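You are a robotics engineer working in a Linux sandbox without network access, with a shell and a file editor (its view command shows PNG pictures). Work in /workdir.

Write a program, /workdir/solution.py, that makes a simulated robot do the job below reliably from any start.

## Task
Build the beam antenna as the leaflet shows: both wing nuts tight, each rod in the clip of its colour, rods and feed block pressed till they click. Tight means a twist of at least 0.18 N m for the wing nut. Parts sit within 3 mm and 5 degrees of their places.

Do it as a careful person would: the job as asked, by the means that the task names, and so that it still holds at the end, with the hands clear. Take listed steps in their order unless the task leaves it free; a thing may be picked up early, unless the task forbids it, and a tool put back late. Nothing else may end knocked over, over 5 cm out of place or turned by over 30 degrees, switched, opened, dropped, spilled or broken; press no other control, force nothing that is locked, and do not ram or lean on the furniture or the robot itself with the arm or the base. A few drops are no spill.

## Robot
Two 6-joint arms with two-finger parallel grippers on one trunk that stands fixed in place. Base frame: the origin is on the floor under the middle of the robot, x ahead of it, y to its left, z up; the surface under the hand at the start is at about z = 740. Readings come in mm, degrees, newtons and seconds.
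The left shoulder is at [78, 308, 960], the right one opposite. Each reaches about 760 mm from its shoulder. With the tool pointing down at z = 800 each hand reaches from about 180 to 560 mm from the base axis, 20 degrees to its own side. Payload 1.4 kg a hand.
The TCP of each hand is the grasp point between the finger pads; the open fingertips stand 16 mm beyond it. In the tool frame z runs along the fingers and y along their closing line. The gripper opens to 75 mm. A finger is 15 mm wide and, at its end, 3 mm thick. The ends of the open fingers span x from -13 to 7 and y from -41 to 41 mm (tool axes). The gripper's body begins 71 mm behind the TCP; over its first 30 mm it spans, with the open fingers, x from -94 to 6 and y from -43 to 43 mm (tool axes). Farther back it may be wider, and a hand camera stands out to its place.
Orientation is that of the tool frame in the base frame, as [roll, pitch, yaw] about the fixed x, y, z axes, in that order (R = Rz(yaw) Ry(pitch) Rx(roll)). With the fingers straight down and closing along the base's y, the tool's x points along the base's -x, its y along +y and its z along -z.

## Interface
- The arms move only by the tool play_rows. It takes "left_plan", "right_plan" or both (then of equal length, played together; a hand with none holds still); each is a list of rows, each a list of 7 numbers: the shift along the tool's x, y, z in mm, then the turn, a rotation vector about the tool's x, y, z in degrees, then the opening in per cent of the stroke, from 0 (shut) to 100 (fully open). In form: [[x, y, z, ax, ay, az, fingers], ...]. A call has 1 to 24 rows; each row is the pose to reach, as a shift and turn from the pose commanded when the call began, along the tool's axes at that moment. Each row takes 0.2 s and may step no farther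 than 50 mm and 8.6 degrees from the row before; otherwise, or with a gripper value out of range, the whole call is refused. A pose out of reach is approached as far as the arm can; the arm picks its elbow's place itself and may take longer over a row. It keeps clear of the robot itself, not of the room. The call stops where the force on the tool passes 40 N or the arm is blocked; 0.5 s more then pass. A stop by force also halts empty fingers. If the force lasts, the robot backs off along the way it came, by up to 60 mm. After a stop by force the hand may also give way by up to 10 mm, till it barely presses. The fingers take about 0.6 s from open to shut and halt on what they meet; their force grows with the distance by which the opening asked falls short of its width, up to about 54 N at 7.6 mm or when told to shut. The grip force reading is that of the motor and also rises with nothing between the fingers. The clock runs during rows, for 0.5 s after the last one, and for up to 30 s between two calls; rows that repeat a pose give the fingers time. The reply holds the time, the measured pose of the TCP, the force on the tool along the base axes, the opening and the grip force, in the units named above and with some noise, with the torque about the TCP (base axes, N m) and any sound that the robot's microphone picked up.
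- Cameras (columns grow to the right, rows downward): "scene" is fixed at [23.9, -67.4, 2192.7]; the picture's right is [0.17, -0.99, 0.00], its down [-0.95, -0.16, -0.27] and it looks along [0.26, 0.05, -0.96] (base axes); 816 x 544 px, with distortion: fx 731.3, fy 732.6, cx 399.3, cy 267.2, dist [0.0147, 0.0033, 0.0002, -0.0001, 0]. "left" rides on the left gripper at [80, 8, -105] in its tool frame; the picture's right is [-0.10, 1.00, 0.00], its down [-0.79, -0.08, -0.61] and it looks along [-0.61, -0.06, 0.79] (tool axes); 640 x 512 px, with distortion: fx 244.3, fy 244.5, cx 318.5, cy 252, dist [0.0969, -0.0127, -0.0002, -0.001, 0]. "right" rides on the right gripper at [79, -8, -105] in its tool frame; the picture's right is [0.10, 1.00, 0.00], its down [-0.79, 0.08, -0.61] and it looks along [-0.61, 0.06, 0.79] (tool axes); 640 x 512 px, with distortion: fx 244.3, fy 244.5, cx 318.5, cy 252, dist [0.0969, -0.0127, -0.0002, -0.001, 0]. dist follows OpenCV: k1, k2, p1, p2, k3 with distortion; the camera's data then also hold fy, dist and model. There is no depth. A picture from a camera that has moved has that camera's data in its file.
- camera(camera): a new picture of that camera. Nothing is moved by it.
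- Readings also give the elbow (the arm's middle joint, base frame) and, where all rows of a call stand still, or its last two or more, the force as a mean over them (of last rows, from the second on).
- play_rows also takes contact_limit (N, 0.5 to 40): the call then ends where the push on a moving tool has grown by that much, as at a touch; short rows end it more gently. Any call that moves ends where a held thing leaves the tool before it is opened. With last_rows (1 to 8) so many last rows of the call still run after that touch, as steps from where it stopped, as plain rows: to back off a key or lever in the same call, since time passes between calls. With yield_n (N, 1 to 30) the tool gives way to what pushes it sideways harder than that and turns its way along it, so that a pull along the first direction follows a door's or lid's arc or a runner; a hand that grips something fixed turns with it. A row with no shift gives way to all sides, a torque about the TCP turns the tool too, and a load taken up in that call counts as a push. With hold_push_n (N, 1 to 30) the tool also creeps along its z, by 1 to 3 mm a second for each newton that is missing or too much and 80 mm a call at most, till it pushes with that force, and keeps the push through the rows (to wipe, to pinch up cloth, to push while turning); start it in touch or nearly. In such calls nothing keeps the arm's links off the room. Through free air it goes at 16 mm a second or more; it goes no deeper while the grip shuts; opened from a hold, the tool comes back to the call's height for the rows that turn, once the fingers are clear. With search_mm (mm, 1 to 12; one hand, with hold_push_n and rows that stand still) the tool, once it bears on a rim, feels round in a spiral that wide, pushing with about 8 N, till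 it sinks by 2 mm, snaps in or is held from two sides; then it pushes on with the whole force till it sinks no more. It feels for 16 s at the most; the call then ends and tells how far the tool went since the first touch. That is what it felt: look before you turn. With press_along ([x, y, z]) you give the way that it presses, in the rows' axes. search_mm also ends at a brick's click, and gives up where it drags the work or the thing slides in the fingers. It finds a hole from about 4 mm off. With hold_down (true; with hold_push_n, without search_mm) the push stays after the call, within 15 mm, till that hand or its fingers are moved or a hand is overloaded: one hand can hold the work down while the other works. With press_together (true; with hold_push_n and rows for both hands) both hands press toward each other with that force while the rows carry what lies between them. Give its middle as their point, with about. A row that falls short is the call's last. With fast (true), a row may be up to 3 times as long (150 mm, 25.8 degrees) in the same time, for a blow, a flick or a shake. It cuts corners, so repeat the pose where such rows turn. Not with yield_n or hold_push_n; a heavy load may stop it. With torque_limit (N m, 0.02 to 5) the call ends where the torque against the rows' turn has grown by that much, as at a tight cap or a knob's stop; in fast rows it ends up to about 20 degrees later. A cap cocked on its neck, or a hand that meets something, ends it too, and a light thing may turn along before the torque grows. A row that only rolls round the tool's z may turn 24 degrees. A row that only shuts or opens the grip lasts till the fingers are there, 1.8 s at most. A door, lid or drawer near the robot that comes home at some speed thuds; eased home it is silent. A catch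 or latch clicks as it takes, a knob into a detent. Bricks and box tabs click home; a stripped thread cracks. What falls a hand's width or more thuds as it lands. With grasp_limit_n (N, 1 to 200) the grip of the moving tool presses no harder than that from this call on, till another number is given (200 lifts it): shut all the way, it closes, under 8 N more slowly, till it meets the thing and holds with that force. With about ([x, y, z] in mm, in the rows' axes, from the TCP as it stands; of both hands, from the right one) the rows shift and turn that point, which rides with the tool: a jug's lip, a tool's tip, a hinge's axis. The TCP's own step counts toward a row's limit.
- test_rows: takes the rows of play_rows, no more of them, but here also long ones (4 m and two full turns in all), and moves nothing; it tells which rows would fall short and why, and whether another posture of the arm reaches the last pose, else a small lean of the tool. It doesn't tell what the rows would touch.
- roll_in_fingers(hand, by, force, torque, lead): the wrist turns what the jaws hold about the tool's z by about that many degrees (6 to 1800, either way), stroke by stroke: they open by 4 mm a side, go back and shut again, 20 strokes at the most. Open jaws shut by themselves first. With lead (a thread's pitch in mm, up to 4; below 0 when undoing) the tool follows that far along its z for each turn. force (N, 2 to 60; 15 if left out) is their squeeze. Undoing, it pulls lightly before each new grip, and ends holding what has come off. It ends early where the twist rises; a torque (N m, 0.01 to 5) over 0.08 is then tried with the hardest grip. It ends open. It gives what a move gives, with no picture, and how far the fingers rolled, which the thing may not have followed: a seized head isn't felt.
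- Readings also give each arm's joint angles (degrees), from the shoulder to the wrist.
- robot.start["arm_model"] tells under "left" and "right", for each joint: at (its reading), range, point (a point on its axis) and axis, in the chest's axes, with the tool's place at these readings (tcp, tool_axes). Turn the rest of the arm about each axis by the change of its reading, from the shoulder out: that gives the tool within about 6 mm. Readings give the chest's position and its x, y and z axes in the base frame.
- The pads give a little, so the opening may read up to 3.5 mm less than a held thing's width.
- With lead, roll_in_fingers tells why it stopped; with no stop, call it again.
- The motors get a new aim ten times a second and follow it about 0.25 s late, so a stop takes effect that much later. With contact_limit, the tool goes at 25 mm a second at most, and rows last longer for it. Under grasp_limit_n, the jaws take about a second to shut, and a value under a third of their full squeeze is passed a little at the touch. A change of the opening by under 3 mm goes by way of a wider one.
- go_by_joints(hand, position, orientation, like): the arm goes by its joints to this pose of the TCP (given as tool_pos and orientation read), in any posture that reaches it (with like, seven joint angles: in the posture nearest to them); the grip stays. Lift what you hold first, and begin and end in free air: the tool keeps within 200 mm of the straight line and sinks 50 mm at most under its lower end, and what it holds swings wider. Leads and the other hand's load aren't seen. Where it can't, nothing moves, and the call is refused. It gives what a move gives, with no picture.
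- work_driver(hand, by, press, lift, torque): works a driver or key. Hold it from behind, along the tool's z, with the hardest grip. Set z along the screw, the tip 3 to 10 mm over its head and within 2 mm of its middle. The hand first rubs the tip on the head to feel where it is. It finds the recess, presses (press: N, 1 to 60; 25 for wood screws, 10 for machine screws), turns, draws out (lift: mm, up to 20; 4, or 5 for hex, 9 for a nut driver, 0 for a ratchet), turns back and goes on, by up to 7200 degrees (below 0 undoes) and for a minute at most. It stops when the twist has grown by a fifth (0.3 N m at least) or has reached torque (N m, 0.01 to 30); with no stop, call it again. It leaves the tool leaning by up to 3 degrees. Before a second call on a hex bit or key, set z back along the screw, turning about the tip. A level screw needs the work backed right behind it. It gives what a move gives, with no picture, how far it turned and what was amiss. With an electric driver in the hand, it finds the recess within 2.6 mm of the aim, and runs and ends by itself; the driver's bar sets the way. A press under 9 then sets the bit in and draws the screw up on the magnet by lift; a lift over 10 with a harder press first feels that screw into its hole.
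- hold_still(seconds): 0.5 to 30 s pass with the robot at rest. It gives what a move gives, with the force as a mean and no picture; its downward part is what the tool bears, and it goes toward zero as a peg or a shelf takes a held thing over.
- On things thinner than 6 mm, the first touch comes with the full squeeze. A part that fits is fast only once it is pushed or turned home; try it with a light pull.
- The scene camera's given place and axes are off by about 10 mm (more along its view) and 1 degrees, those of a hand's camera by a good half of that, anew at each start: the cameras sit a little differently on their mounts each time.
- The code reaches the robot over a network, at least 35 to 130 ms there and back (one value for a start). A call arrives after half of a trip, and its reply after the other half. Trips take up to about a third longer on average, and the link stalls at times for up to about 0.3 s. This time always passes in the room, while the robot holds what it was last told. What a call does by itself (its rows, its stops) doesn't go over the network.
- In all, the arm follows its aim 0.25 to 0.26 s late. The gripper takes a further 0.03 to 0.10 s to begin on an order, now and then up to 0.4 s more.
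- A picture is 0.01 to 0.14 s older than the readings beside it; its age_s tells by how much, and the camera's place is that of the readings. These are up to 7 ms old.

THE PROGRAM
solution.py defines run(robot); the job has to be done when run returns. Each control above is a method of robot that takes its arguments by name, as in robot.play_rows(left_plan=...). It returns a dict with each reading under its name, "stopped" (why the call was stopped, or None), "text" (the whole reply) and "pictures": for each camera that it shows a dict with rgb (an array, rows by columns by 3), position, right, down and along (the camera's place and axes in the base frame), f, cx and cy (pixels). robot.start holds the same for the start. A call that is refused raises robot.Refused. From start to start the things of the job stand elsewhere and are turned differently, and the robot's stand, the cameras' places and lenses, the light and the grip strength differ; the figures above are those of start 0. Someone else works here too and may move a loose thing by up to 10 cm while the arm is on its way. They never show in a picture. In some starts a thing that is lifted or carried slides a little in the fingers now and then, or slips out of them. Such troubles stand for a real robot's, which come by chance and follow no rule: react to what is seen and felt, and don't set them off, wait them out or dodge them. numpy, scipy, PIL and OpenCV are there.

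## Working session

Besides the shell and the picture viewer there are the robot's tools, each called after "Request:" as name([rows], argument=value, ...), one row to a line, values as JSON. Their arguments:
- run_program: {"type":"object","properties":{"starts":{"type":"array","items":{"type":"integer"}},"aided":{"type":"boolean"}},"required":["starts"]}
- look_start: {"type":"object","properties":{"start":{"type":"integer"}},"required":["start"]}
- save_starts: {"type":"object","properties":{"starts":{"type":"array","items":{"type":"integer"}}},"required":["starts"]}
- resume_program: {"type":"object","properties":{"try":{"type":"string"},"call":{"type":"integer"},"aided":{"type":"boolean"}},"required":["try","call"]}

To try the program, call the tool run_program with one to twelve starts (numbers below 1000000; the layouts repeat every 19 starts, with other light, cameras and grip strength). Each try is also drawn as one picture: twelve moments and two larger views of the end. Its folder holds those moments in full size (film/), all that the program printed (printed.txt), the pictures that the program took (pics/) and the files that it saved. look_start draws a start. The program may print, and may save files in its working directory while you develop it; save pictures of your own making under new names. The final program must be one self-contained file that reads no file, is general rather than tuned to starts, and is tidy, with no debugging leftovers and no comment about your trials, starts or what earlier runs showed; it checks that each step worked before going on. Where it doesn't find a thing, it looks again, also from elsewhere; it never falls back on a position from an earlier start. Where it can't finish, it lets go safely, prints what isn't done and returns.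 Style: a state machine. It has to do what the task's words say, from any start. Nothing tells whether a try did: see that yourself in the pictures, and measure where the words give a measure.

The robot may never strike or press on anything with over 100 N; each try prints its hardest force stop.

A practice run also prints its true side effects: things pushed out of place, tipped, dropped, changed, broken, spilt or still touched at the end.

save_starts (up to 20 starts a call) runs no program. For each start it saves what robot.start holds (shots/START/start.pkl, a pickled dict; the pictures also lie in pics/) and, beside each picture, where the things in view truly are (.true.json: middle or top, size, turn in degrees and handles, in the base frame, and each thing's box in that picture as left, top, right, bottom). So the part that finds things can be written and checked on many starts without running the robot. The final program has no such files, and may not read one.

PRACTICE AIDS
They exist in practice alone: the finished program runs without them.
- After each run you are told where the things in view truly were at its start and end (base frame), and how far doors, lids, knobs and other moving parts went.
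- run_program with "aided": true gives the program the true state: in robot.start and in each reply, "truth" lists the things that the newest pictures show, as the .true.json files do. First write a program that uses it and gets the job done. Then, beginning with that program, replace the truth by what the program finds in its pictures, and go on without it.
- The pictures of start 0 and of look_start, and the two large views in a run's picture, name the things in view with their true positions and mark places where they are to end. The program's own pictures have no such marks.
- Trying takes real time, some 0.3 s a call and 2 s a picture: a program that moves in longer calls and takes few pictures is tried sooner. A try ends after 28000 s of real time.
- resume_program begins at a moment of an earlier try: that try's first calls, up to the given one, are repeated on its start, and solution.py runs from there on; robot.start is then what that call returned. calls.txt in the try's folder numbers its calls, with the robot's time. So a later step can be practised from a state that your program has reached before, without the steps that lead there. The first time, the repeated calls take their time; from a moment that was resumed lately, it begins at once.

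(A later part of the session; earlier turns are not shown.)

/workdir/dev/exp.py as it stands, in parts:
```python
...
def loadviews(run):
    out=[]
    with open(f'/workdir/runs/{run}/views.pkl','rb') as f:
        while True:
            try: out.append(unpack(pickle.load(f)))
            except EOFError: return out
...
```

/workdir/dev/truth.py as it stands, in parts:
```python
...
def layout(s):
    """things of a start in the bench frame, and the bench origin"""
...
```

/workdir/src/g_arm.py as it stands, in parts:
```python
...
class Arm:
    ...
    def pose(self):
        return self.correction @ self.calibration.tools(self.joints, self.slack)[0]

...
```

```bash
cd /workdir; cat src/f_board.py src/g_arm.py
```

```text
# ---------------------------------------------------------------------------- finding the board


def hide_hand(view, tool, opening, margin):
    """Marks the pixels that the camera's own hand covers."""
    mask = np.zeros(view.blind.shape, np.uint8)
    for corners in hand_shape(round(opening)).corners:
        outline = cv2.convexHull(view.pixels(carry(tool, corners)).astype(np.int32))
        cv2.fillConvexPoly(mask, outline, 1)
    view.blind = cv2.dilate(mask, np.ones((2 * margin + 1,) * 2, np.uint8)) > 0


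class MatPixels:
    """A picture's pixels that show the pale blue mat, and those of the table round it."""

    def __init__(self, view, middle):
        tones = cv2.GaussianBlur(view.rgb, (0, 0), 1.5).astype(np.float32) + 4
        red, green, blue = np.log(tones).transpose(2, 0, 1)
        colours = np.dstack([blue - red, 2 * green - red - blue, tones.mean(2)])
        grid = np.stack(np.meshgrid(np.arange(-200, 200, 8.0), np.arange(-500, 500, 8.0), [MAT]), -1).reshape(-1, 3)
        pixels = view.pixels(grid + middle)
        seen = view.sample(colours, np.vstack([pixels[view.shows(pixels)], view.lens[:2, 2]]))
        seen = seen[seen[:, 2] >= 0.55 * np.percentile(seen[:, 2], 80)]
        usual = np.median(seen[seen[:, 0] >= np.percentile(seen[:, 0], 65, method="lower")], axis=0)
        off = colours - usual
        clear = (colours[..., 2] > 0.4 * usual[2]) & ~view.blind
        mat = clear & (off[..., 0] > -0.08) & (off[..., 0] < 0.15) & (abs(off[..., 1]) < 0.1)
        mat = cv2.morphologyEx(mat.astype(np.uint8), cv2.MORPH_OPEN, np.ones((5, 5), np.uint8))
        table = (clear & (off[..., 0] < -0.3)).astype(np.uint8)
        near = np.ones((31, 31), np.uint8)
        groups = [mat, mat & cv2.dilate(table, near), table & cv2.dilate(mat, near)]
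        groups = [np.argwhere(group)[:, ::-1] for group in groups]
        groups = [group[np.linspace(0, len(group) - 1, min(len(group), 400)).astype(int)] for group in groups]
        self.inside = np.repeat([1, 1, -1], [len(group) for group in groups])
        self.rays = view.rays(np.vstack(groups)) @ view.pose[:3, :3] if len(self.inside) else np.zeros((0, 3))

    def misfit(self, cameras, tolerance):
        """For rows of camera poses on the bench: how many pixels would fall on the wrong side of the mat's edge."""
        rays = self.rays @ cameras[:, :3, :3].transpose(0, 2, 1)
        eye = cameras[:, None, :3, 3]
        spots = eye[..., :2] + rays[..., :2] * (MAT - eye[..., 2:]) / np.minimum(rays[..., 2:], -1e-3)
        wrong = np.maximum(np.maximum(MAT_LOW - spots, spots - MAT_HIGH).max(2) * self.inside, 0)
        return (wrong / (wrong + tolerance)).sum(1)


def find_stand(views):
    """Roughly the robot's base frame on the bench, from pictures whose poses are in the base frame."""
    pixels = [MatPixels(view, np.array([480, 0, 0])) for view in views]
    best = np.array([500.0, 0, 0])
    for steps, counts in (((40, 40, 1), (5, 10, 0)), ((12, 12, 3), (3, 3, 3))):
        trials = best + np.array(list(itertools.product(*(range(-n, n + 1) for n in counts)))) * steps
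        stands = np.array([turn(-yaw * Z) @ shift(-x, -y, 0) for x, y, yaw in trials])
        cost = sum(p.misfit(stands @ view.pose, 40) for p, view in zip(pixels, views)) + trials[:, 2] ** 2
        best = trials[cost.argmin()]
    return stands[cost.argmin()]


def find_board(view, doubt):
    """Locates a camera whose pose is only roughly known: first by the mat, then by the fixture's edges."""
    pixels, given, random = MatPixels(view, np.zeros(3)), view.pose, np.random.default_rng(0)
    mean, spread = np.zeros(6), doubt
    for tolerance in np.geomspace(40, 4, 12):
        steps = random.multivariate_normal(mean, spread, 200)
        cameras = np.tile(given, (len(steps), 1, 1))
        cameras[:, :3, :3] = Rotation.from_rotvec(steps[:, 3:], degrees=True).as_matrix() @ given[:3, :3]
        cameras[:, :3, 3] += steps[:, :3]
        cost = pixels.misfit(cameras, tolerance) + (steps @ np.linalg.inv(doubt) * steps).sum(1)
        best = steps[cost.argsort()[:25]]
        mean, spread = best.mean(0), 0.3 * spread + np.cov(best.T)
    view.pose = nudge(given, mean)
    starts = np.vstack([np.zeros(6), random.multivariate_normal(np.zeros(6), spread + doubt / 100, 4)])
    eye = view.pose[:3, 3]
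    results = [fit(FIXTURE, nudge(shift(eye), start) @ shift(-eye), [view], doubt, (12, 8, 5, 3, 2), (), np.eye(4),
                   600, eye) for start in starts]
    board = max(results, key=lambda result: result[1])[0]
    view.pose = given
    return inverse(board) @ nudge(given, mean)


# ---------------------------------------------------------------------------- the bench


def shape_of(name):
    return SHAPES[name.split()[0]]


def part_balls(name, pose):
    cloud = shape_of(name).cloud
    cloud = cloud[np.unique(np.floor(cloud / 4).astype(int), axis=0, return_index=True)[1]]
    return np.c_[carry(pose, cloud), np.full(len(cloud), 1.0)]


def ground(points):
    """The height of the mat or the table under these points."""
    inside = ((points[..., :2] > MAT_LOW - 2) & (points[..., :2] < MAT_HIGH + 2)).all(-1)
    return np.where(inside, MAT, TABLE)


def headroom(points):
    """How far these points are from the ground, and from the zones behind and beside the board that are kept free."""
    x, y, z = points[..., 0], abs(points[..., 1]), points[..., 2]
    behind = np.maximum.reduce([0.58 * (z - TABLE) - 0.81 * (x - 178), y - 250, z - 1010])
    beside = np.maximum.reduce([495 - y, 0.7 * (z - 822 - (y - 495)), z - 875])
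    return np.minimum.reduce([z - ground(points), behind, beside])


class Obstacles:
    """Surface points that the hand and its load must keep clear of."""

    FAR = 16.0

    def __init__(self, clouds):
        points = np.vstack(clouds)
        self.tree, self.top = cKDTree(points, balanced_tree=False), points[:, 2].max()

    def clearance(self, poses, balls, floor=True):
        """For rows of poses: the least gap that these balls leave, up to FAR."""
        poses = np.reshape(poses, (-1, 4, 4))
        points = balls[:, :3] @ poses[:, :3, :3].transpose(0, 2, 1) + poses[:, None, :3, 3]
        radius = np.broadcast_to(balls[:, 3], points.shape[:2])
        gaps = np.minimum(headroom(points) - radius if floor else np.full(radius.shape, self.FAR), self.FAR)
        for low, high in ((-9, 6), (6, 15), (15, 50)):
            near = (radius > low) & (radius <= high) & (points[..., 2] - radius < self.top + self.FAR)
            distance = self.tree.query(points[near], eps=0.05, distance_upper_bound=high + self.FAR)[0]
            gaps[near] = np.minimum(gaps[near], distance - radius[near])
        return gaps.min(1)


class Bench:
    """What is known of the bench: where the boom lies, what is on it, and where the loose parts are."""

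    BOOM_DOUBT = np.diag([0.6, 1.5, 0.1, 0.02, 0.2, 0.1]) ** 2

    def __init__(self):
        self.boom, self.assembly = np.eye(4), BOOM
        self.mounted, self.loose = {}, {}

    def mount(self, name, seat):
        """Notes a part as sitting on the boom, at a pose in the boom's frame; None takes it off."""
        self.loose.pop(name, None)
        self.mounted = {key: pose for key, pose in {**self.mounted, name: seat}.items() if pose is not None}
        self.assembly = joined([(BOOM, np.eye(4)), *((shape_of(key), pose) for key, pose in self.mounted.items())])

    def parts(self, without=None):
        return [(shape_of(name), pose) for name, pose in self.loose.items() if name != without]

    def things(self, without=None):
        return [(BOARD, np.eye(4)), (self.assembly, self.boom), *self.parts(without)]

    def obstacles(self, without=None, more=()):
        return Obstacles([carry(pose, shape.cloud) for shape, pose in [*self.things(without), *more]])

    def locate(self, view, doubt, reaches, others, start=None):
        """Finds a picture's camera by the board and the boom, which may have slid in its cradle.

        Gives the camera's pose, the share of edges found, the information on the camera, and the boom's pose.
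        """
        eye = view.pose[:3, 3]
        moved = np.eye(4) if start is None else view.pose @ inverse(start)
        lever = lever_matrix(eye - BOOM.middle)
        play = lever @ self.BOOM_DOUBT @ lever.T
        covariance = np.block([[doubt, doubt], [doubt, doubt + play]])
        rest = shift(carry(self.boom, BOOM.middle) * [1, 1, 0]) @ turn(heading(self.boom[:3, 0]) * Z)
        (board, boom), found, information = fit_together(
            [BOARD, self.assembly], [moved, moved @ rest], [np.eye(4), rest], [view], covariance, eye, reaches,
            [*others, *self.parts()], 450)
        on_boom = information[6:, 6:]
        information = information[:6, :6] + np.linalg.solve(np.eye(6) + on_boom @ play, on_boom)
        found = np.concatenate(found)
        return inverse(board) @ view.pose, found.sum() / (len(found) + 10), information, inverse(board) @ boom


# ---------------------------------------------------------------------------- one arm


class Trouble(Exception):
    """A step did not work as planned."""


def read_pose(reply, side):
    T = shift(reply[side + "_tool_pos"])
    T[:3, :3] = Rotation.from_euler("xyz", reply[side + "_orientation"], degrees=True).as_matrix()
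    return T


def row_lengths(poses):
    """The steps between these poses, as shares of the longest step that a row may take."""
    steps = differences(poses[1:], poses[:-1])
    return np.maximum(np.linalg.norm(steps[:, :3], axis=1) / 50, np.linalg.norm(steps[:, 3:], axis=1) / 8.6)


class Arm:
    """Moves one hand to true poses on the bench, allowing for the soft joints and their friction."""

    STIFFNESS = np.radians([80, 80, 80, 10, 10, 10])
    FRICTION = np.array([[-0.24, -0.85, -0.55, -0.35, -0.3, -0.3], [0.26, 0.85, 0.4, 0.35, 0.3, 0.33]])
    TUCKED = np.array([0, 5, 95, 76, 90, 0.0])

    def __init__(self, robot, side, bench):
        self.robot, self.side, self.bench, self.sign = robot, side, bench, 1 if side == "left" else -1
        self.chain = Chain(robot.start["arm_model"][side], np.array(robot.start["chest position"]))
        self.mount = inverse(read_pose(robot.start, side)) @ View(robot.start["pictures"][side]).pose
        self.calibration = Calibration(self.chain, np.eye(4), self.mount)
        self.correction, self.load = np.eye(4), None
        self.parking = self.TUCKED + [40 * self.sign * self.chain.axes[0, 2], 0, 0, 0, 0, 0]
        self.take(robot.start)
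        self.aim, self.asked, self.aim_known = self.joints, STROKE, False

    def take(self, reply):
        self.reply = reply
        self.joints = self.chain.solve(read_pose(reply, self.side)[None])[0]
        self.opening = float(reply[self.side + "_grip_width"])
        self.force = np.array(reply[self.side + "_wrist_force"], float)
        self.torque = np.array(reply[self.side + "_torque"], float)

    @property
    def slack(self):
        return self.aim - self.joints

    @property
    def pose(self):
        return self.correction @ self.calibration.tools(self.joints, self.slack)[0]

    @property
    def base(self):
        return carry(self.calibration.stand, self.chain.points[0])

    def solve(self, poses, slack=0.0):
        return self.calibration.joints(inverse(self.correction) @ np.reshape(poses, (-1, 4, 4)), slack)

    def poses(self, joints):
        return self.correction @ self.calibration.tools(joints)

    def room(self, poses):
        return self.chain.room(self.solve(poses))

    def balls(self, opening=None):
        """The balls that cover the hand and its load."""
        hand = hand_balls(round(self.opening if opening is None else max(opening, self.opening)))
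        return hand if self.load is None else np.vstack([hand, part_balls(*self.load)])

    def effort(self, joints, force, point=(0, 0, 0), torque=(0, 0, 0)):
        """How far the aim must lead these joints to put this force at a point of the tool, and this torque."""
        tool, axes, points = self.chain.forward(joints)
        back = self.calibration.stand[:3, :3].T
        lever = (tool[:, :3, :3] @ np.array(point, float) + tool[:, :3, 3])[:, None] - points
        moment = cross(lever, (np.array(force, float) @ back.T).reshape(-1, 1, 3)) / 1000 + back @ np.array(torque)
        return (axes * moment).sum(2) / self.STIFFNESS

    def jump(self, joints):
        """Goes to a posture in free air by an absolute order, after which the aim is known exactly."""
        tool = self.chain.forward(joints)[0][0]
        like = np.zeros(7)
        like[self.chain.used] = joints
        self.take(self.robot.go_by_joints(
            hand=self.side, position=tool[:3, 3].tolist(), like=like.tolist(),
            orientation=Rotation.from_matrix(tool[:3, :3]).as_euler("xyz", degrees=True).tolist()))
        self.aim, self.aim_known = np.array(joints, float), not self.reply["stopped"]

    def play(self, aims, opening=None, **options):
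        """Plays rows through these aims of the joints, with more rows where the steps are too long."""
        aims = np.vstack([self.aim, aims])
        while (lengths := row_lengths(self.chain.forward(aims)[0])).max() > 0.97:
            long = np.flatnonzero(lengths > 0.97)
            aims = np.insert(aims, long + 1, (aims[long] + aims[long + 1]) / 2, axis=0)
        self.asked = self.asked if opening is None else opening
        aims, sounds = aims[1:], ""
        while len(aims):
            tools = self.chain.forward(np.vstack([self.aim, aims[:24]]))[0]
            steps = differences(inverse(tools[0]) @ tools[1:], np.eye(4)[None])
            steps = steps[:np.argmax(np.r_[np.linalg.norm(steps[:, 3:], axis=1), 999] > 168)]
            rows = np.c_[steps, np.full(len(steps), 100 * self.asked / STROKE)].round(4).tolist()
            self.take(self.robot.play_rows(**{self.side + "_plan": rows}, **options))
            sounds += self.reply["text"]
            if self.reply["stopped"] or "out of reach" in self.reply["text"]:
                self.aim, self.aim_known = self.joints, False
                raise Trouble(f"the {self.side} arm stopped: {self.reply['stopped'] or 'out of reach'}")
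            self.aim, aims = aims[len(rows) - 1], aims[len(rows):]
        return sounds

    def grip(self, opening, rows=3):
        self.play([self.aim] * rows, opening)

    def lead(self, path):
        """How far the aim must lead each posture of a path for the joints to overcome their friction."""
        lead, anchor, leads = self.slack.clip(*self.FRICTION), self.joints, []
        for joints in path:
            moved = abs(joints - anchor) > 0.03
            lead = np.where(moved, np.where(joints > anchor, self.FRICTION[1], self.FRICTION[0]), lead)
            anchor = np.where(moved, joints, anchor)
            leads.append(lead)
        return np.array(leads)

    def travel(self, path, pace=0.8, opening=None, rest=1):
        """Follows a path of postures from the present one, easing in and out; pace 1 is the top speed."""
        path = np.vstack([self.joints, path])
        gone = np.r_[0, np.cumsum(row_lengths(self.chain.forward(path)[0]) + 1e-6)]
        ramp = 1 + 2.5 * min(1, pace + 0.2)
        count = int(np.ceil(gone[-1] / pace + ramp))
        k = np.arange(count) + 0.5
        speed = np.minimum(1, np.minimum(k / ramp, ((count - k) / (ramp + 0.5)) ** 1.5))
        steps = np.column_stack([np.interp(np.cumsum(speed) / speed.sum() * gone[-1], gone, q) for q in path.T])
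        aims = steps + self.lead(steps)
        return self.play(np.vstack([aims, *[aims[-1]] * rest]), opening)

    def transit(self, goal, opening=None):
        """Goes to a posture through free air, on as low a way as clears everything."""
        if not self.aim_known:
            self.jump(self.joints)
        self.correction = np.eye(4)
        obstacles, balls, share = self.bench.obstacles(), self.balls(opening), np.linspace(0, 1, 49)[:, None]
        best = None
        for tuck, lift in ((0, 0), (0, 4), (0.15, 3), (0, 9), (0.3, 6), (0.1, 14), (0.5, 9), (0.8, 9), (1, 15)):
            wait = min(0.25, 0.012 * lift + 0.2 * tuck)
            path = self.joints + (goal - self.joints) * ease((share - wait) / (1 - 2 * wait))
            rise = ease(np.minimum(share, 1 - share) / 0.35)
            path += rise * (tuck * (self.TUCKED - path) * [0, 1, 1, 1, 1, 0] - [0, lift, 0, 0, 0, 0])
            poses = self.poses(path)
            gaps, gone = obstacles.clearance(poses, balls), np.r_[0, np.cumsum(row_lengths(poses))]
            wanted = np.minimum(14, np.minimum(gaps[0] + 12 * gone, gaps[-1] + 12 * (gone[-1] - gone)) - 1)
            lack = (wanted - gaps).max()
            if best is None or lack < best[0]:
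                best = lack, path, (gaps - np.minimum(0, wanted)).min()
            if lack <= 0:
                break
        if best[2] < -1:
            raise Trouble(f"the {self.side} arm has no free way")
        self.travel(best[1][1:], 0.85, opening, 2)

    def park(self):
        if abs(self.joints - self.parking).max() > 4:
            self.transit(self.parking)

    def viewpoint(self, target, height, swing=0):
        """A posture with the hand at this height from which the camera looks as steeply as it can at the target."""
        azimuth, mount = heading(target - self.base), self.calibration.mount
        sight, poses, slants = unit(mount[:3, 2] - 0.38 * mount[:3, 1]), [], []
        for lean, back, side in itertools.product(range(0, 41, 8), (6, 0), (0, -25, 25)):
            T = turn(azimuth * Z) @ turn(-lean * Y) @ turn((swing + side) * Z) @ turn(back * Y) @ DOWN
            ray, eye = T[:3, :3] @ sight, T[:3, :3] @ mount[:3, 3]
            distance = (height + eye[2] - target[2]) / max(-ray[2], 0.2)
            poses.append(shift(target - distance * ray - eye) @ T)
            slants.append(distance + abs(side))
        poses = np.array(poses)
        good = (self.room(poses) > 6) & (self.bench.obstacles().clearance(poses, self.balls(STROKE)) > 10)
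        return self.solve(poses[np.argmin(np.where(good, slants, np.inf))])[0] if good.any() else None

    def line(self, start, goal):
        """The postures along a straight line between two poses."""
        count = int(3 * row_lengths(np.array([start, goal]))[0]) + 1
        return self.solve([blend(start, goal, (k + 1) / count) for k in range(count)])

    def slide(self, goal, pace=0.3, opening=None, rest=1):
        path = self.line(self.pose, goal)
        if self.chain.room(path).min() < -6:
            raise Trouble(f"the {self.side} arm cannot reach there")
        lead = self.lead(path)[-1]
        return self.travel(path + self.solve(goal, lead) - path[-1], pace, opening, rest)

    def settle(self, goal, within=0.7, tries=4, point=(0, 0, 0), height=2.0):
        """Nudges the joints, each from the side on which it rests, till a point of the tool is at its goal."""
        for attempt in range(tries + 1):
            off = difference(goal @ shift(point), self.pose @ shift(point))
            if attempt == tries or (norm(off[:2]) < within and abs(off[2]) < height and norm(off[3:]) < 1.5):
                return off
            error, due = self.nudges(off, point, np.array([within, within, height, 1.5, 1.5, 1.5]))
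            lead = np.where(due, self.FRICTION[(error > 0).astype(int), range(6)], self.slack)
            lead = np.where(due & (self.slack * error > 0), (lead + self.slack) / 2, lead)
            play = self.calibration.errors(self.joints, lead) - self.calibration.errors(self.joints, self.slack)
            aim = self.joints + error - play[0] + lead
            self.play([self.aim + share * (aim - self.aim) for share in (0.6, 0.9, 1)])

    def nudges(self, off, point, tolerance):
        """The turns of as few joints as will do, for a small move of a point of the tool."""
        place = self.poses(self.joints + np.vstack([np.zeros(6), 0.1 * np.eye(6)])) @ shift(point)
        J = differences(place[1:], place[:1]).T / 0.1 / tolerance[:, None]
        best = None
        for due in itertools.product((False, True), repeat=6):
            used = J * due
            error = np.linalg.solve(used.T @ used + 0.05 * np.eye(6), used.T @ (off / tolerance))
            flips = np.array(due) * (0.1 + 0.15 * (self.slack * error < 0))
            cost = norm(J @ error - off / tolerance) ** 2 + flips.sum() + 0.05 * error @ error
            if best is None or cost < best[0]:
                best = cost, error, np.array(due)
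        return best[1:]

    def picture(self):
        picture = self.robot.camera(camera=self.side)["pictures"][self.side]
        self.joints = self.chain.solve((View(picture).pose @ inverse(self.mount))[None])[0]
        return picture

    def study_fingers(self, pictures, opening):
        """Finds how the camera sits on the hand from pictures of the empty fingers."""
        views = [View(picture) for picture in pictures]
        for view in views:
            view.pose = self.calibration.mount
        shape, eye, doubt = hand_shape(round(opening, 1)), views[0].pose[:3, 3], Calibration.DOUBT[30:]
        starts = sorted(itertools.product((0, -5, 5, -10, 10), (0, -4, 4, -8, 8), (0, -7, 7, -14, 14)), key=norm)
        results = []
        for start in starts:
            results.append(fit(shape, shift(start), views, doubt, (6, 4, 2), prior=np.eye(4), most=120, pivot=eye))
            if len(results) > 6 and max(result[1] for result in results) > 0.78:
                break
        pose = max(results, key=lambda result: result[1])[0]
        pose, found, information = fit(shape, pose, views, doubt, (3, 2), prior=np.eye(4), pivot=eye)
        if found > 0.55:
            self.calibration.add_glance(inverse(pose) @ views[0].pose, information / len(views))
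        return found

    def look(self, picture=None, learn=True):
        """Takes a picture and locates it on the bench, which also teaches the calibration and finds the boom."""
        view, calibration, bench = View(picture or self.picture()), self.calibration, self.bench
        view.pose, doubt = calibration.expect(self.joints, self.slack)
        expected, tool = view.pose, view.pose @ inverse(calibration.mount)
        hide_hand(view, tool, self.opening, 3 if calibration.glances else 14)
        others = [(shape_of(self.load[0]), tool @ self.load[1])] if self.load else []
        blur = 240 * np.sqrt(np.trace(doubt[:3, :3]) / 200 ** 2 + np.radians(1) ** 2 * np.trace(doubt[3:, 3:]))
        start = find_board(view, doubt) if blur > 9 else None
        pose, view.found, information, boom = bench.locate(view, doubt, (7, 4, 2), others, start)
        if view.found < 0.55:
            pose, view.found, information, boom = bench.locate(view, 9 * doubt, (14, 8, 4, 2), others, start)
        if view.found > 0.52:
            view.pose, bench.boom = pose, boom
            if learn:
                calibration.add_sight(self.joints, self.slack, pose, information)
        self.correction = view.pose @ inverse(calibration.expect(self.joints, self.slack)[0])
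        view.tool, view.surprise = view.pose @ inverse(calibration.mount), difference(pose, expected)
        return view
```

```bash
cd /workdir; cat dev/load.py dev/exp.py dev/e11.py dev/truth.py dev/show.py; cat solution.py
```

```text
import os
os.environ.setdefault('OPENBLAS_NUM_THREADS','1')
import glob as _g, pickle, json, time, sys
for _f in sorted(_g.glob('/workdir/src/*.py')): exec(compile(open(_f).read(),_f,'exec'))
np.set_printoptions(precision=2,suppress=True,linewidth=170)
from mont import mont
def draw(view,items,scale=2,crop=None,others=(),gain=1.0):
    im=cv2.cvtColor(view.rgb,cv2.COLOR_RGB2BGR)
    if gain!=1: im=(255*(im/255.)**(1/gain)).astype(np.uint8)
    x0,y0,x1,y1=crop or (0,0,im.shape[1],im.shape[0])
    im=cv2.warpAffine(im,np.array([[scale,0,-x0*scale+(scale-1)/2],[0,scale,-y0*scale+(scale-1)/2]],float),(int((x1-x0)*scale),int((y1-y0)*scale)),flags=cv2.INTER_CUBIC)
    for k,(s,T) in enumerate(items):
        i=view.visible(s,T,[o for o in list(items)+list(others) if o[1] is not T])
        P=carry(T,s.outline(carry(inverse(T),view.pose[:3,3]))[0][i])
        for u,v in (view.pixels(P)-[x0,y0]+.5)*scale-.5:
            cv2.circle(im,(int(u*8),int(v*8)),7,[(255,0,255),(0,255,0),(0,255,255),(0,0,255),(255,255,0)][k%5],-1,cv2.LINE_AA,3)
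    return im
def around(view,p,r=50):
    u,v=view.pixels(np.array([p],float))[0]; return (int(u-r),int(v-r),int(u+r),int(v+r))
def logviews(run):
    log=pickle.load(open(f'/workdir/runs/{run}/log.pkl','rb')); out=[]; last=None
    for n,r in log:
        if n=='pic':
            for c,p in r['pictures'].items():
                v=View(p); v.hand=c; v.reading=last; v.given=v.pose.copy(); out.append(v)
        elif 'left_tool_pos' in r: last=r
    return out
"""harness for experiments"""
from load import *
import traceback
class Rec:
    """records the calls"""
    def __init__(s,robot): s.r=robot; s.start=robot.start; s.Refused=robot.Refused; s.n=0; s.f=open('log.txt','w'); s.calls=[]; s.truth=robot.start.get('truth'); s.t=0
    def __getattr__(s,name):
        def call(**k):
            r=getattr(s.r,name)(**k); s.n+=1; s.t=r.get('t',s.t)
            if r.get('truth'): s.truth=r['truth']
            s.calls.append((name,k,{a:b for a,b in r.items() if a!='pictures'})); return r
        return call
    def log(s,*a): print(f'[{s.n} {s.t}]',*a,file=s.f,flush=True)
    def save(s): pickle.dump(s.calls,open('calls.pkl','wb'))
def down(p,yaw=0,tilt=0,side=0): return shift(p)@turn(yaw*Z)@turn(-tilt*Y)@turn(side*X)@np.diag([-1.,1,-1,1])
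def pack(v):
    return dict(png=cv2.imencode('.png',v.rgb)[1],lens=v.lens,dist=v.dist,pose=v.pose,blind=np.packbits(v.blind),**{k:getattr(v,k) for k in('found','tool','surprise','note') if hasattr(v,k)})
def unpack(d):
    v=View.__new__(View); v.__dict__.update(d); v.rgb=cv2.imdecode(d['png'],1); v.blind=np.unpackbits(d['blind']).reshape(v.rgb.shape[:2])>0; v.smooth=None; return v
def loadviews(run):
    out=[]
    with open(f'/workdir/runs/{run}/views.pkl','rb') as f:
        while True:
            try: out.append(unpack(pickle.load(f)))
            except EOFError: return out
def keep(v,note=None):
    v.note=note
    with open('views.pkl','ab') as f: pickle.dump(pack(v),f)
    return v
def wrapper(f):
    def run(robot):
        R=Rec(robot)
        try: f(R)
        except Exception: R.log(traceback.format_exc()); print(traceback.format_exc()[-600:])
        R.save(); print('cpu',round(time.process_time()),'t',R.t)
    return run
def checkpoint(R,name,arms,**more):
    rob={h:a.robot for h,a in arms.items()}
    for a in arms.values(): a.robot=None; a.reply={k:v for k,v in a.reply.items() if k!='pictures'}
    pickle.dump((R.n,arms,more),open(f'/workdir/dev/cp_{name}.pkl','wb')); print('checkpoint',name,R.n)
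    for h,a in arms.items(): a.robot=rob[h]
def restore(R,name):
    n,arms,more=pickle.load(open(f'/workdir/dev/cp_{name}.pkl','rb')); R.n=n
    for a in arms.values(): a.robot=R
    return arms,more
def things(R):
    """bench poses (upright parts) from the truth"""
    T={}
    for t in R.start['truth']: T.setdefault(t['name'],[]).append(t)
    b=np.array(T['antenna boom'][0]['centre'])*[1,1,0]; out={}
    for k,L in T.items():
        n=k.split()[0] if 'rod' in k else {'mast bracket':'bracket','wing nut':'nut','purple feed block':'feed'}.get(k)
        for i,t in enumerate(L):
            if n: out[n+(str(i) if n=='nut' else '')]=shift(np.array(t['centre'])-b)@turn(t['yaw']*Z)@shift(0,0,-t['size'][2]/2)
    return out,b
def tell(R,name,b):
    return [((np.array(t['centre'])-b).tolist(),t['yaw'],t['tilt']) for t in R.truth if name in t['name']]
def said(r): return {k:v for k,v in r.items() if not k.startswith(('left_','right_','chest','truth','text','pictures','left joints','right joints'))}
def grasp(c,closing,tilt,depth):
    """tool pose in the part frame"""
    y=np.array(closing,float); T=frame(cross(y,-Z),-Z,c)
    return T@turn(tilt*Y*-1)@shift(0,0,depth-16)
def lifted(a,goal,lift=12,pace=.8,**k):
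    q=a.solve(goal)[0]; s=np.linspace(0,1,30)[1:,None]
    a.travel(a.joints+(q-a.joints)*(s*s*(3-2*s))+np.sin(np.pi*s)*[0,-lift,lift/3,0,0,0],pace,**k)
def pick(R,a,shape,P,G,width,others=()):
    lifted(a,P@G@shift(0,0,-45),opening=width+18,rest=2)
    v=keep(a.look(),'pre'); P2,f,_=fit(shape,P,[v],[4,4,.5,1,1,5],(10,6,3,2)); R.log('seen',round(f,2),difference(P2,P)); P=P2
    a.slide(P@G,.35); off=a.settle(P@G,1.,3,height=1.2); R.log('at',off)
    a.grip(0,4); R.log('grip',a.opening,a.reply[a.side+'_finger_force'],a.force)
    H=inverse(a.pose)@P; H=shift(0,-carry(H,G[:3,3]+G[:3,2]*16)[1],0)@H
    a.slide(shift(0,0,45)@a.pose,.4,rest=2)
    return inhand(R,a,shape,H)[0]
def inhand(R,a,shape,H,note='held',scene=FIXTURE):
    v=a.look(scene,held=(shape,H)); blind=v.blind; hide_hand(v,v.tool,a.opening,1)
    pose=v.pose; v.pose=a.calibration.mount
    H2,f,I=fit(shape,H,[v],[2,.5,1.5,1,4,1.5],(6,4,2,2)); v.pose=pose; R.log('in hand',round(f,2),difference(H2@shift(shape.middle),H@shift(shape.middle)),'fixture',round(v.found,2),v.surprise)
    keep(v,(note,H2)); return H2,v
def boomfit(R,v,B,others,shape=BOOM):
    B2,f,I=fit(shape,B,[v],[1,1.5,.3,.1,.3,.2],(4,2,2),others,pivot=v.tool[:3,3]); R.log('boom',round(f,2),carry(B2,v.tool[:3,3])-v.tool[:3,3]); return B2
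from exp import *
def main(R):
    bench=Bench(); arms={h:Arm(R,h,bench) for h in('left','right')}
    vs={c:View(p) for c,p in R.start['pictures'].items()}
    for h,a in arms.items(): hide_hand(vs[h],read_pose(R.start,h),a.opening,14)
    stand=find_stand(list(vs.values()))
    for h,a in arms.items():
        a.calibration=Calibration(a.chain,stand,a.mount); a.study_fingers([R.start['pictures'][h]],a.opening)
        v=keep(a.look(R.start['pictures'][h]),(h,'start')); R.log(h,v.found,v.surprise)
    for a in sorted(arms.values(),key=lambda a:-a.sign*a.reply[a.side+'_tool_pos'][1]): a.jump(a.parking)
    middle=np.mean([a.base[1] for a in arms.values()])
    for a in arms.values():
        ys=[y for y in (400,240,80,-80,-240,-400) if (y-middle)*a.sign>0][::a.sign]
        targets=[np.array([x,y,MAT]) for x,row in ((-150,ys),(70,ys[::-1])) for y in row]
        pics=[]
        for k,t in enumerate(targets):
            q=a.viewpoint(t,885)
            if q is None: R.log('none',t); continue
            a.transit(q,45 if k<len(ys) else 10); pics.append(a.picture())
            if len(pics)==len(ys): R.log('fingers',a.study_fingers(pics,a.opening)); pics=[pics[-1]]; last=pics.pop()
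            else: last=pics[-1]
            v=keep(a.look(last),(a.side,k)); R.log(a.side,t,a.pose[:3,3],round(v.found,2),v.surprise,carry(bench.boom,BOOM.middle)-BOOM.middle)
        a.transit(a.parking,75)
    checkpoint(R,'survey%d'%int(os.getcwd().split('start')[-1]),arms,bench=bench)
run=wrapper(main)
import glob,json,numpy as np
def layout(s):
    """things of a start in the bench frame, and the bench origin"""
    T={}
    for k in (s%19,s%19+19):
        for f in glob.glob(f'/workdir/shots/{k}/pics/*.true.json'):
            for t in json.load(open(f))['things']:
                if not any(u['name']==t['name'] and np.abs(np.subtract(u['centre'],t['centre'])).max()<15 for u in T.values()): T[len(T)]=t
    T=list(T.values()); b=np.array([t for t in T if t['name']=='antenna boom'][0]['centre'])*[1,1,0]
    return [dict(t,centre=np.array(t['centre'])-b) for t in T],b
from exp import *
import sys
def show(run,idx,r=70,scale=3,cols=4,out='/workdir/v/s.png',gain=1.2,overlay=False):
    vs=loadviews(run); ims=[]
    for i in idx:
        v=vs[i]; p=v.tool[:3,3]+v.tool[:3,2]*15
        ims.append(draw(v,[],scale,around(v,p,r),gain=gain))
    while len(ims)%cols: ims.append(ims[0]*0)
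    cv2.imwrite(out,np.vstack([np.hstack(ims[i:i+cols]) for i in range(0,len(ims),cols)]))
if __name__=='__main__': show(sys.argv[1],eval(sys.argv[2]),*map(int,sys.argv[3:]))
import sys
sys.path.insert(0,'/workdir/dev')
from e11 import run
```

```bash
cd /workdir; cat dev/e8.py dev/e10.py
```

```text
from exp import *
def strokes(a,N,tilts=(0,15,-15,30,-30),most=200):
    best=None
    for y,z in ((X,10),(-X,10),(Y,3),(-Y,3)):
        for t in tilts:
            G=grasp([0,0,z+4],y,t,4); q=a.solve([N@turn(-w*Z)@G for w in range(0,most+1,5)])
            ok=(a.chain.room(q)>5)&np.r_[True,abs(np.diff(q,axis=0)).max(1)<30]; run=5*(np.argmin(np.r_[ok,False])-1)
            score=run-abs(t)-20*abs(y[1])
            if best is None or score>best[0]: best=score,run,G,(44 if y[0] else 24),t
    return best[1:]
def main(R):
    arms,m=restore(R,'roll'); b,B,N,G=[m[k] for k in 'b B N G'.split()]; a=arms['left']; S=SHAPES['nut']
    ASM=joined([(BOOM,np.eye(4)),(SHAPES['bracket'],shift(0,189,BOOM_TOP)@turn(90*Z))])
    scene=joined([(BOARD,np.eye(4)),(ASM,B)])
    for k in range(20):
        run,G,wide,t=strokes(a,N)
        a.slide(shift(0,0,18)@a.pose,.5,opening=wide,rest=0); swing(a,shift(0,0,18)@N@G,.95,rest=1)
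        v=keep(a.look(scene,[(S,N)])); N2,f,_=fit(S,N,[v],[1,1,.3,.3,.3,8],(5,3,2)); R.log('nut',round(f,2),N2[:3,3],round(heading(N2[:3,0]),1),run,t,wide)
        N=shift(N2[:3,3])@turn(heading(N2[:3,0])*Z)
        a.slide(N@G,.3,rest=0); R.log('at',difference(a.pose,N@G))
        a.grip(0,3); w=a.opening
        path=a.solve([N@turn(-i*Z)@G for i in np.r_[2,np.linspace(6,run-3,int(run/8)+1),run]])
        try: a.play(path+a.lead(path),torque_limit=.25)
        except Trouble as e: R.log(e)
        R.log('stroke',k,w,a.opening,difference(a.pose,N@turn(-run*Z)@G),a.force,a.torque,a.slack,said(a.reply))
        v=keep(a.look(scene,[(S,N)])); t=tell(R,'nut',b)[0]; R.log(t,tell(R,'boom',b))
        N=shift(0,0,t[0][2]-9.7-N[2,3])@N@turn((t[1]-heading(N[:3,0]))*Z)
        if a.reply['stopped']: break
        a.grip(wide,1)
    checkpoint(R,'tight',arms,b=b,B=B,N=N,G=G)
run=wrapper(main)
from exp import *
from e4 import options
def press(R,a,T,H,forces,rows=3):
    q=a.solve(T)
    for F in forces:
        aim=q[0]+a.effort(q,-F*Z,H[:3,3])[0]+a.lead(a.solve(shift(0,0,-3)@T))[0]*.5
        a.play([a.aim+(aim-a.aim)*(i+1)/rows for i in range(rows)]); R.log('press',F,difference(a.pose@H,T@H),a.force,a.opening,said(a.reply))
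def main(R):
    arms,m=restore(R,'bracket'); P,b=m['P'],m['b']; a=arms['left']
    items=[(BOOM,np.eye(4)),(SHAPES['bracket'],shift(0,189,BOOM_TOP)@turn(90*Z))]; B=np.eye(4)
    for name in ('brown','orange','green'):
        ASM=joined(items); scene=joined([(BOARD,np.eye(4)),(ASM,B)])
        S=SHAPES[name]; rod=P[name]; best=None
        for y,t,G in options(a,rod,(X,-X),[0,0,16],6):
            for w in (90,-90):
                goal=shift(0,CLIPS[name],BOOM_TOP)@turn(w*Z); r=a.chain.room(a.solve([goal@G,shift(0,0,40)@goal@G])).min()
                if r>3 and (best is None or abs(t)<best[0]): best=abs(t),t,G,goal
        if best is None: R.log('none',name); continue
        _,t,G,goal=best; R.log(name,t)
        H=pick(R,a,S,rod,G,20); a.slide(shift(0,0,40)@a.pose,.6,rest=0)
        lifted(a,shift(0,0,45)@goal@inverse(H),rest=2)
        T=shift(0,0,14)@B@goal@inverse(H); a.slide(T,.25,rest=2)
        H,v=inhand(R,a,S,H,scene=scene); B=boomfit(R,v,B,[(S,v.tool@H)],ASM)
        T=shift(0,0,12)@B@goal@inverse(H); R.log('settle',a.settle(T,.6,5,H[:3,3]))
        H,v=inhand(R,a,S,H,scene=scene); R.log('off',difference(a.pose@H,B@goal))
        if name=='brown': checkpoint(R,'rod',arms,P=P,b=b,H=H,B=B,goal=goal)
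        T=B@goal@inverse(H); a.slide(shift(0,0,4)@T,.1); R.log('down',difference(a.pose@H,B@goal),a.force,said(a.reply))
        press(R,a,T,H,(3,6,10,15,20,25,30)); H,v=inhand(R,a,S,H,scene=scene); R.log(tell(R,name,b))
        press(R,a,T,H,(10,0)); a.grip(34); a.slide(a.pose@shift(0,0,-50),.4,rest=2); v=keep(a.look(scene),'after'); R.log(tell(R,name,b),tell(R,'boom',b))
        items.append((S,goal))
run=wrapper(main)
```

View /workdir/start0/pics/000_scene.png

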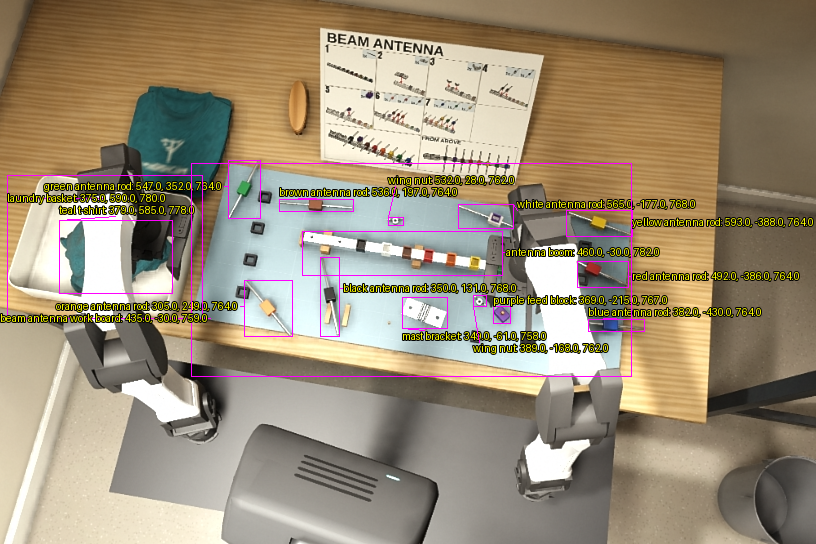

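```bash
cd /workdir/dev; cat > t3.py <<'E'
from truth import *
for s in range(19):
    T,b=layout(s)
    print(s,b[:2],' '.join(f"{t['name'].replace(' rod','').replace('purple ','').replace('mast ','').replace('wing ','').replace(' block','')[:6]}({t['centre'][0]:.0f},{t['centre'][1]:.0f},{t['centre'][2]:.0f}|{t['yaw']:.0f},{t['tilt']:.0f})" for t in T if any(k in t['name'] for k in('rod','feed','nut','bracket'))))
print({t['name']:(t['centre'].round(),t['size']) for t in T})
E
python t3.py
```

```text
0 [460. -30.] bracke(-111,-31,758|78,0) black (-110,161,768|112,12) white (105,-147,768|167,0) brown (76,227,764|5,0) red an(32,-356,764|-18,0) orange(-155,279,764|140,0) yellow(133,-358,764|168,0) green (87,382,764|-104,0) blue a(-78,-400,764|-177,0) feed(-91,-185,767|140,0) nut(72,58,762|104,0) nut(-71,-138,762|59,0)
1 [ 560. -130.] bracke(-135,194,758|-20,0) black (-60,338,768|0,0) white (-139,-445,757|16,19) brown (163,317,752|-15,0) red an(-24,-359,762|22,90) orange(-165,366,764|-138,0) yellow(-65,-177,764|157,0) green (10,338,768|0,0) blue a(-211,-373,752|-170,0) feed(105,-292,767|-3,0) nut(-215,159,750|-36,0) nut(-155,-224,762|-174,0)
2 [ 510. -180.] bracke(-80,67,758|-107,0) black (-60,338,768|0,0) white (-181,-336,768|14,0) brown (35,330,764|-6,0) red an(-61,-405,764|164,0) orange(187,325,750|133,90) yellow(127,-7,764|179,0) green (-180,365,764|153,0) blue a(-117,-195,764|-88,0) feed(48,-311,762|133,90) nut(49,7,762|-52,0) nut(4,-281,762|36,0)
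3 [460. -80.] bracke(-78,75,758|64,0) black (-60,338,768|0,0) white (167,-295,756|144,0) brown (99,198,764|-172,0) red an(-104,-442,754|13,12) orange(-126,314,765|25,13) yellow(-157,-264,764|-174,0) green (58,361,764|-118,0) blue a(-59,-204,764|-4,0) feed(-101,-321,767|-123,0) nut(-227,-249,750|-115,0) nut(-59,175,762|-47,0)
4 [560. -30.] bracke(-190,198,758|-128,0) black (-60,338,768|0,0) white (-30,-331,768|134,0) brown (67,212,764|-165,0) red an(-184,-272,764|-7,0) orange(-159,325,764|24,0) yellow(109,-365,764|146,0) green (-96,146,764|-169,0) blue a(-93,-82,764|156,0) feed(-172,-378,767|100,0) nut(35,43,762|115,0) nut(-187,41,762|-115,0)
5 [460.  20.] bracke(-155,82,758|139,0) black (120,217,764|-180,0) white (-104,-410,768|-174,0) brown (56,300,764|-4,0) red an(-7,-406,764|-8,0) orange(-113,247,764|-71,0) yellow(153,-276,762|114,21) green (10,338,768|0,0) blue a(-187,-239,764|174,0) feed(-216,-367,755|133,0) nut(64,-144,762|13,0) nut(-57,76,762|151,0)
6 [510. 220.] bracke(102,6,758|67,0) black (-106,314,764|-169,0) white (-147,-84,768|94,0) brown (49,320,764|-110,0) red an(41,-450,750|86,90) orange(-134,200,764|-79,180) yellow(83,-162,764|143,0) green (-218,327,752|-177,0) blue a(-49,-297,764|-2,0) feed(-213,16,755|22,0) nut(122,120,762|75,0) nut(40,91,762|-139,0)
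7 [460. -30.] bracke(-85,200,758|25,0) black (-54,370,762|-149,90) white (-188,-167,768|173,0) brown (119,332,762|162,90) red an(56,-263,764|88,0) orange(-185,270,764|168,0) yellow(136,-368,764|158,0) green (10,338,768|0,0) blue a(-108,-415,764|-22,0) feed(120,-184,767|-144,0) nut(-131,101,762|-135,0) nut(-48,-57,762|149,0)
8 [ 460. -130.] bracke(-92,136,758|79,0) black (-60,338,768|0,0) white (-208,-202,756|175,0) brown (121,396,764|-89,0) red an(127,-356,764|170,0) orange(-164,298,764|20,0) yellow(-75,-422,764|95,0) green (-26,319,762|-170,90) blue a(-45,-304,762|25,90) feed(-173,-320,767|-165,0) nut(68,17,762|44,0) nut(-214,52,750|15,0)
9 [510.  20.] bracke(-111,210,758|2,0) black (-103,361,763|176,88) white (-138,-208,768|-76,0) brown (98,254,764|17,0) red an(134,-361,764|-170,0) orange(-220,153,750|178,90) yellow(-47,-392,764|9,0) green (77,371,764|-79,0) blue a(59,-147,764|-21,0) feed(-169,-412,767|-34,0) nut(119,58,762|-37,0) nut(-64,148,762|71,0)
10 [460.  20.] bracke(-89,-129,758|4,0) black (92,241,764|9,0) white (179,-386,750|-160,90) brown (-169,345,762|21,90) red an(156,-263,754|84,12) orange(-114,177,764|-81,0) yellow(-219,-295,750|-174,90) green (-1,393,764|92,0) blue a(-121,-234,764|156,0) feed(43,-155,767|-23,0) nut(-211,63,745|121,113) nut(55,-74,762|-94,0)
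11 [460. -80.] bracke(-167,-31,758|105,0) black (-60,338,768|0,0) white (-130,-338,772|0,0) brown (-192,326,764|-15,0) red an(26,-368,764|-16,0) orange(-130,338,768|0,0) yellow(144,-316,764|-30,0) green (91,378,764|88,0) blue a(-63,-391,764|16,0) feed(92,33,767|-58,0) nut(-60,-200,762|-102,0) nut(125,92,762|-45,0)
12 [ 510. -130.] bracke(-123,-185,758|3,0) black (119,201,764|2,0) white (-158,-311,768|-136,0) brown (54,286,764|1,0) red an(132,-377,764|100,0) orange(-168,328,764|150,0) yellow(101,-277,764|-58,0) green (-86,353,764|-178,0) blue a(-60,-338,768|0,0) feed(-154,-416,767|75,0) nut(-88,67,762|125,0) nut(44,131,762|172,0)
13 [560.  70.] bracke(-183,-14,758|-3,0) black (-217,301,752|5,0) white (-160,-314,768|-35,0) brown (132,249,764|93,0) red an(2,-408,764|13,0) orange(-149,73,764|58,0) yellow(73,-376,764|11,0) green (-32,345,764|-171,0) blue a(-60,-338,768|0,0) feed(-91,-130,767|-160,0) nut(-85,-83,762|173,0) nut(70,-162,762|-98,0)
14 [560. -30.] bracke(-179,377,758|164,0) black (-60,338,768|0,0) white (-142,-372,768|-131,0) brown (108,309,764|-21,0) red an(10,-338,768|0,0) orange(-181,274,764|-44,0) yellow(-98,-205,764|-115,0) green (-136,142,769|-173,8) blue a(94,-198,764|-2,0) feed(70,17,767|89,0) nut(-105,26,762|145,0) nut(-188,-88,762|-167,0)
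15 [510. -30.] bracke(-206,-149,753|-90,27) black (-102,285,764|-96,0) white (-81,-394,768|65,0) brown (136,300,764|-19,0) red an(58,-166,764|-18,0) orange(39,259,764|-179,0) yellow(68,-377,763|153,90) green (-112,174,762|103,90) blue a(-62,-240,764|166,0) feed(-49,-132,767|-150,0) nut(68,57,762|8,0) nut(-218,195,746|-70,90)
16 [ 560. -130.] bracke(-179,-56,758|161,0) black (-60,338,768|0,0) white (-112,-242,768|90,0) brown (166,320,752|3,0) red an(10,-338,768|0,0) orange(-73,131,764|165,0) yellow(-168,-335,764|22,0) green (10,338,768|0,0) blue a(-28,-339,764|1,0) feed(-99,-301,767|-38,0) nut(-47,-196,762|65,0) nut(85,82,762|164,0)
17 [ 510. -130.] bracke(-204,-7,755|103,20) black (128,391,764|88,0) white (-159,-255,768|145,0) brown (93,163,764|162,0) red an(97,-124,764|5,0) orange(-165,294,764|-142,0) yellow(-45,-419,764|6,0) green (100,286,764|-84,0) blue a(174,-358,752|-40,0) feed(-54,92,767|120,0) nut(-69,146,762|167,0) nut(-98,41,762|111,0)
18 [560. -30.] bracke(-175,-40,758|62,0) black (-71,247,764|177,0) white (38,-149,768|-4,0) brown (86,394,764|-96,0) red an(-28,-304,764|-86,0) orange(-192,342,764|-157,0) yellow(-30,-426,764|165,0) green (98,112,764|-20,0) blue a(-182,-375,764|-173,0) feed(-84,-49,767|41,0) nut(-209,-218,751|-14,8) nut(-213,142,750|29,0)
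{'mast bracket': (array([-175.,  -40.,  758.]), [84.0, 36.0, 12.0]), 'black antenna rod': (array([-71., 247., 764.]), [20.0, 176.0, 24.0]), 'white antenna rod': (array([  38., -149.,  768.]), [20.0, 164.0, 32.0]), 'brown antenna rod': (array([ 86., 394., 764.]), [20.0, 154.0, 24.0]), 'red antenna rod': (array([ -28., -304.,  764.]), [20.0, 150.0, 24.0]), 'orange antenna rod': (array([-192.,  342.,  764.]), [20.0, 146.0, 24.0]), 'yellow antenna rod': (array([ -30., -426.,  764.]), [20.0, 142.0, 24.0]), 'green antenna rod': (array([ 98., 112., 764.]), [20.0, 138.0, 24.0]), 'blue antenna rod': (array([-182., -375.,  764.]), [20.0, 134.0, 24.0]), 'purple feed block': (array([-84., -49., 767.]), [20.0, 30.0, 31.0]), 'wing nut': (array([-213.,  142.,  750.]), [32.0, 12.0, 20.0]), 'antenna boom': (array([  0.,   0., 782.]), [470.0, 21.0, 31.0]), 'beam antenna work board': (array([-25.,   0., 759.]), [860.0, 340.0, 38.0])}
```

```bash
cd /workdir/dev; cat > t4.py <<'E'
from exp import *
vs=loadviews('022_start'+sys.argv[1])
ims=[]
for v in vs[2:]:
    im=cv2.cvtColor(v.rgb,cv2.COLOR_RGB2BGR).copy(); im[v.blind]//=2; ims.append(im[:400])
while len(ims)%3: ims.append(ims[0]*0)
cv2.imwrite('../v/s.png',np.vstack([np.hstack(ims[i:i+3]) for i in range(0,len(ims),3)]))
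for v in vs: print(v.note,v.pose[:3,3],v.pose[:3,2])
E
python t4.py 10
```

```text
('left', 'start') [-280.51  116.92 1130.63] [ 0.55 -0.07 -0.83]
('right', 'start') [-246.24 -198.08 1088.42] [ 0.63  0.07 -0.77]
('left', 0) [-212.07  367.08  987.53] [ 0.61  0.21 -0.76]
('left', 1) [-225.2   261.86  983.35] [ 0.62 -0.18 -0.77]
('left', 2) [-204.82  136.79  982.11] [ 0.43 -0.46 -0.78]
('left', 3) [-28.83 131.7  971.6 ] [ 0.64 -0.36 -0.67]
('left', 4) [ -8.66 254.45 982.99] [ 0.62 -0.13 -0.77]
('left', 5) [-29.9  381.29 973.84] [ 0.7   0.11 -0.7 ]
('right', 0) [-231.06 -387.09  982.7 ] [ 0.6 -0.1 -0.8]
('right', 1) [-217.15 -269.78  984.72] [ 0.56  0.25 -0.79]
('right', 2) [-197.63 -137.19  983.89] [ 0.4   0.47 -0.79]
('right', 3) [ -50.81 -147.93  960.17] [ 0.69  0.43 -0.58]
('right', 4) [ -33.23 -262.7   971.86] [ 0.7   0.18 -0.69]
('right', 5) [ -36.18 -388.55  973.58] [ 0.72 -0.06 -0.69]
```

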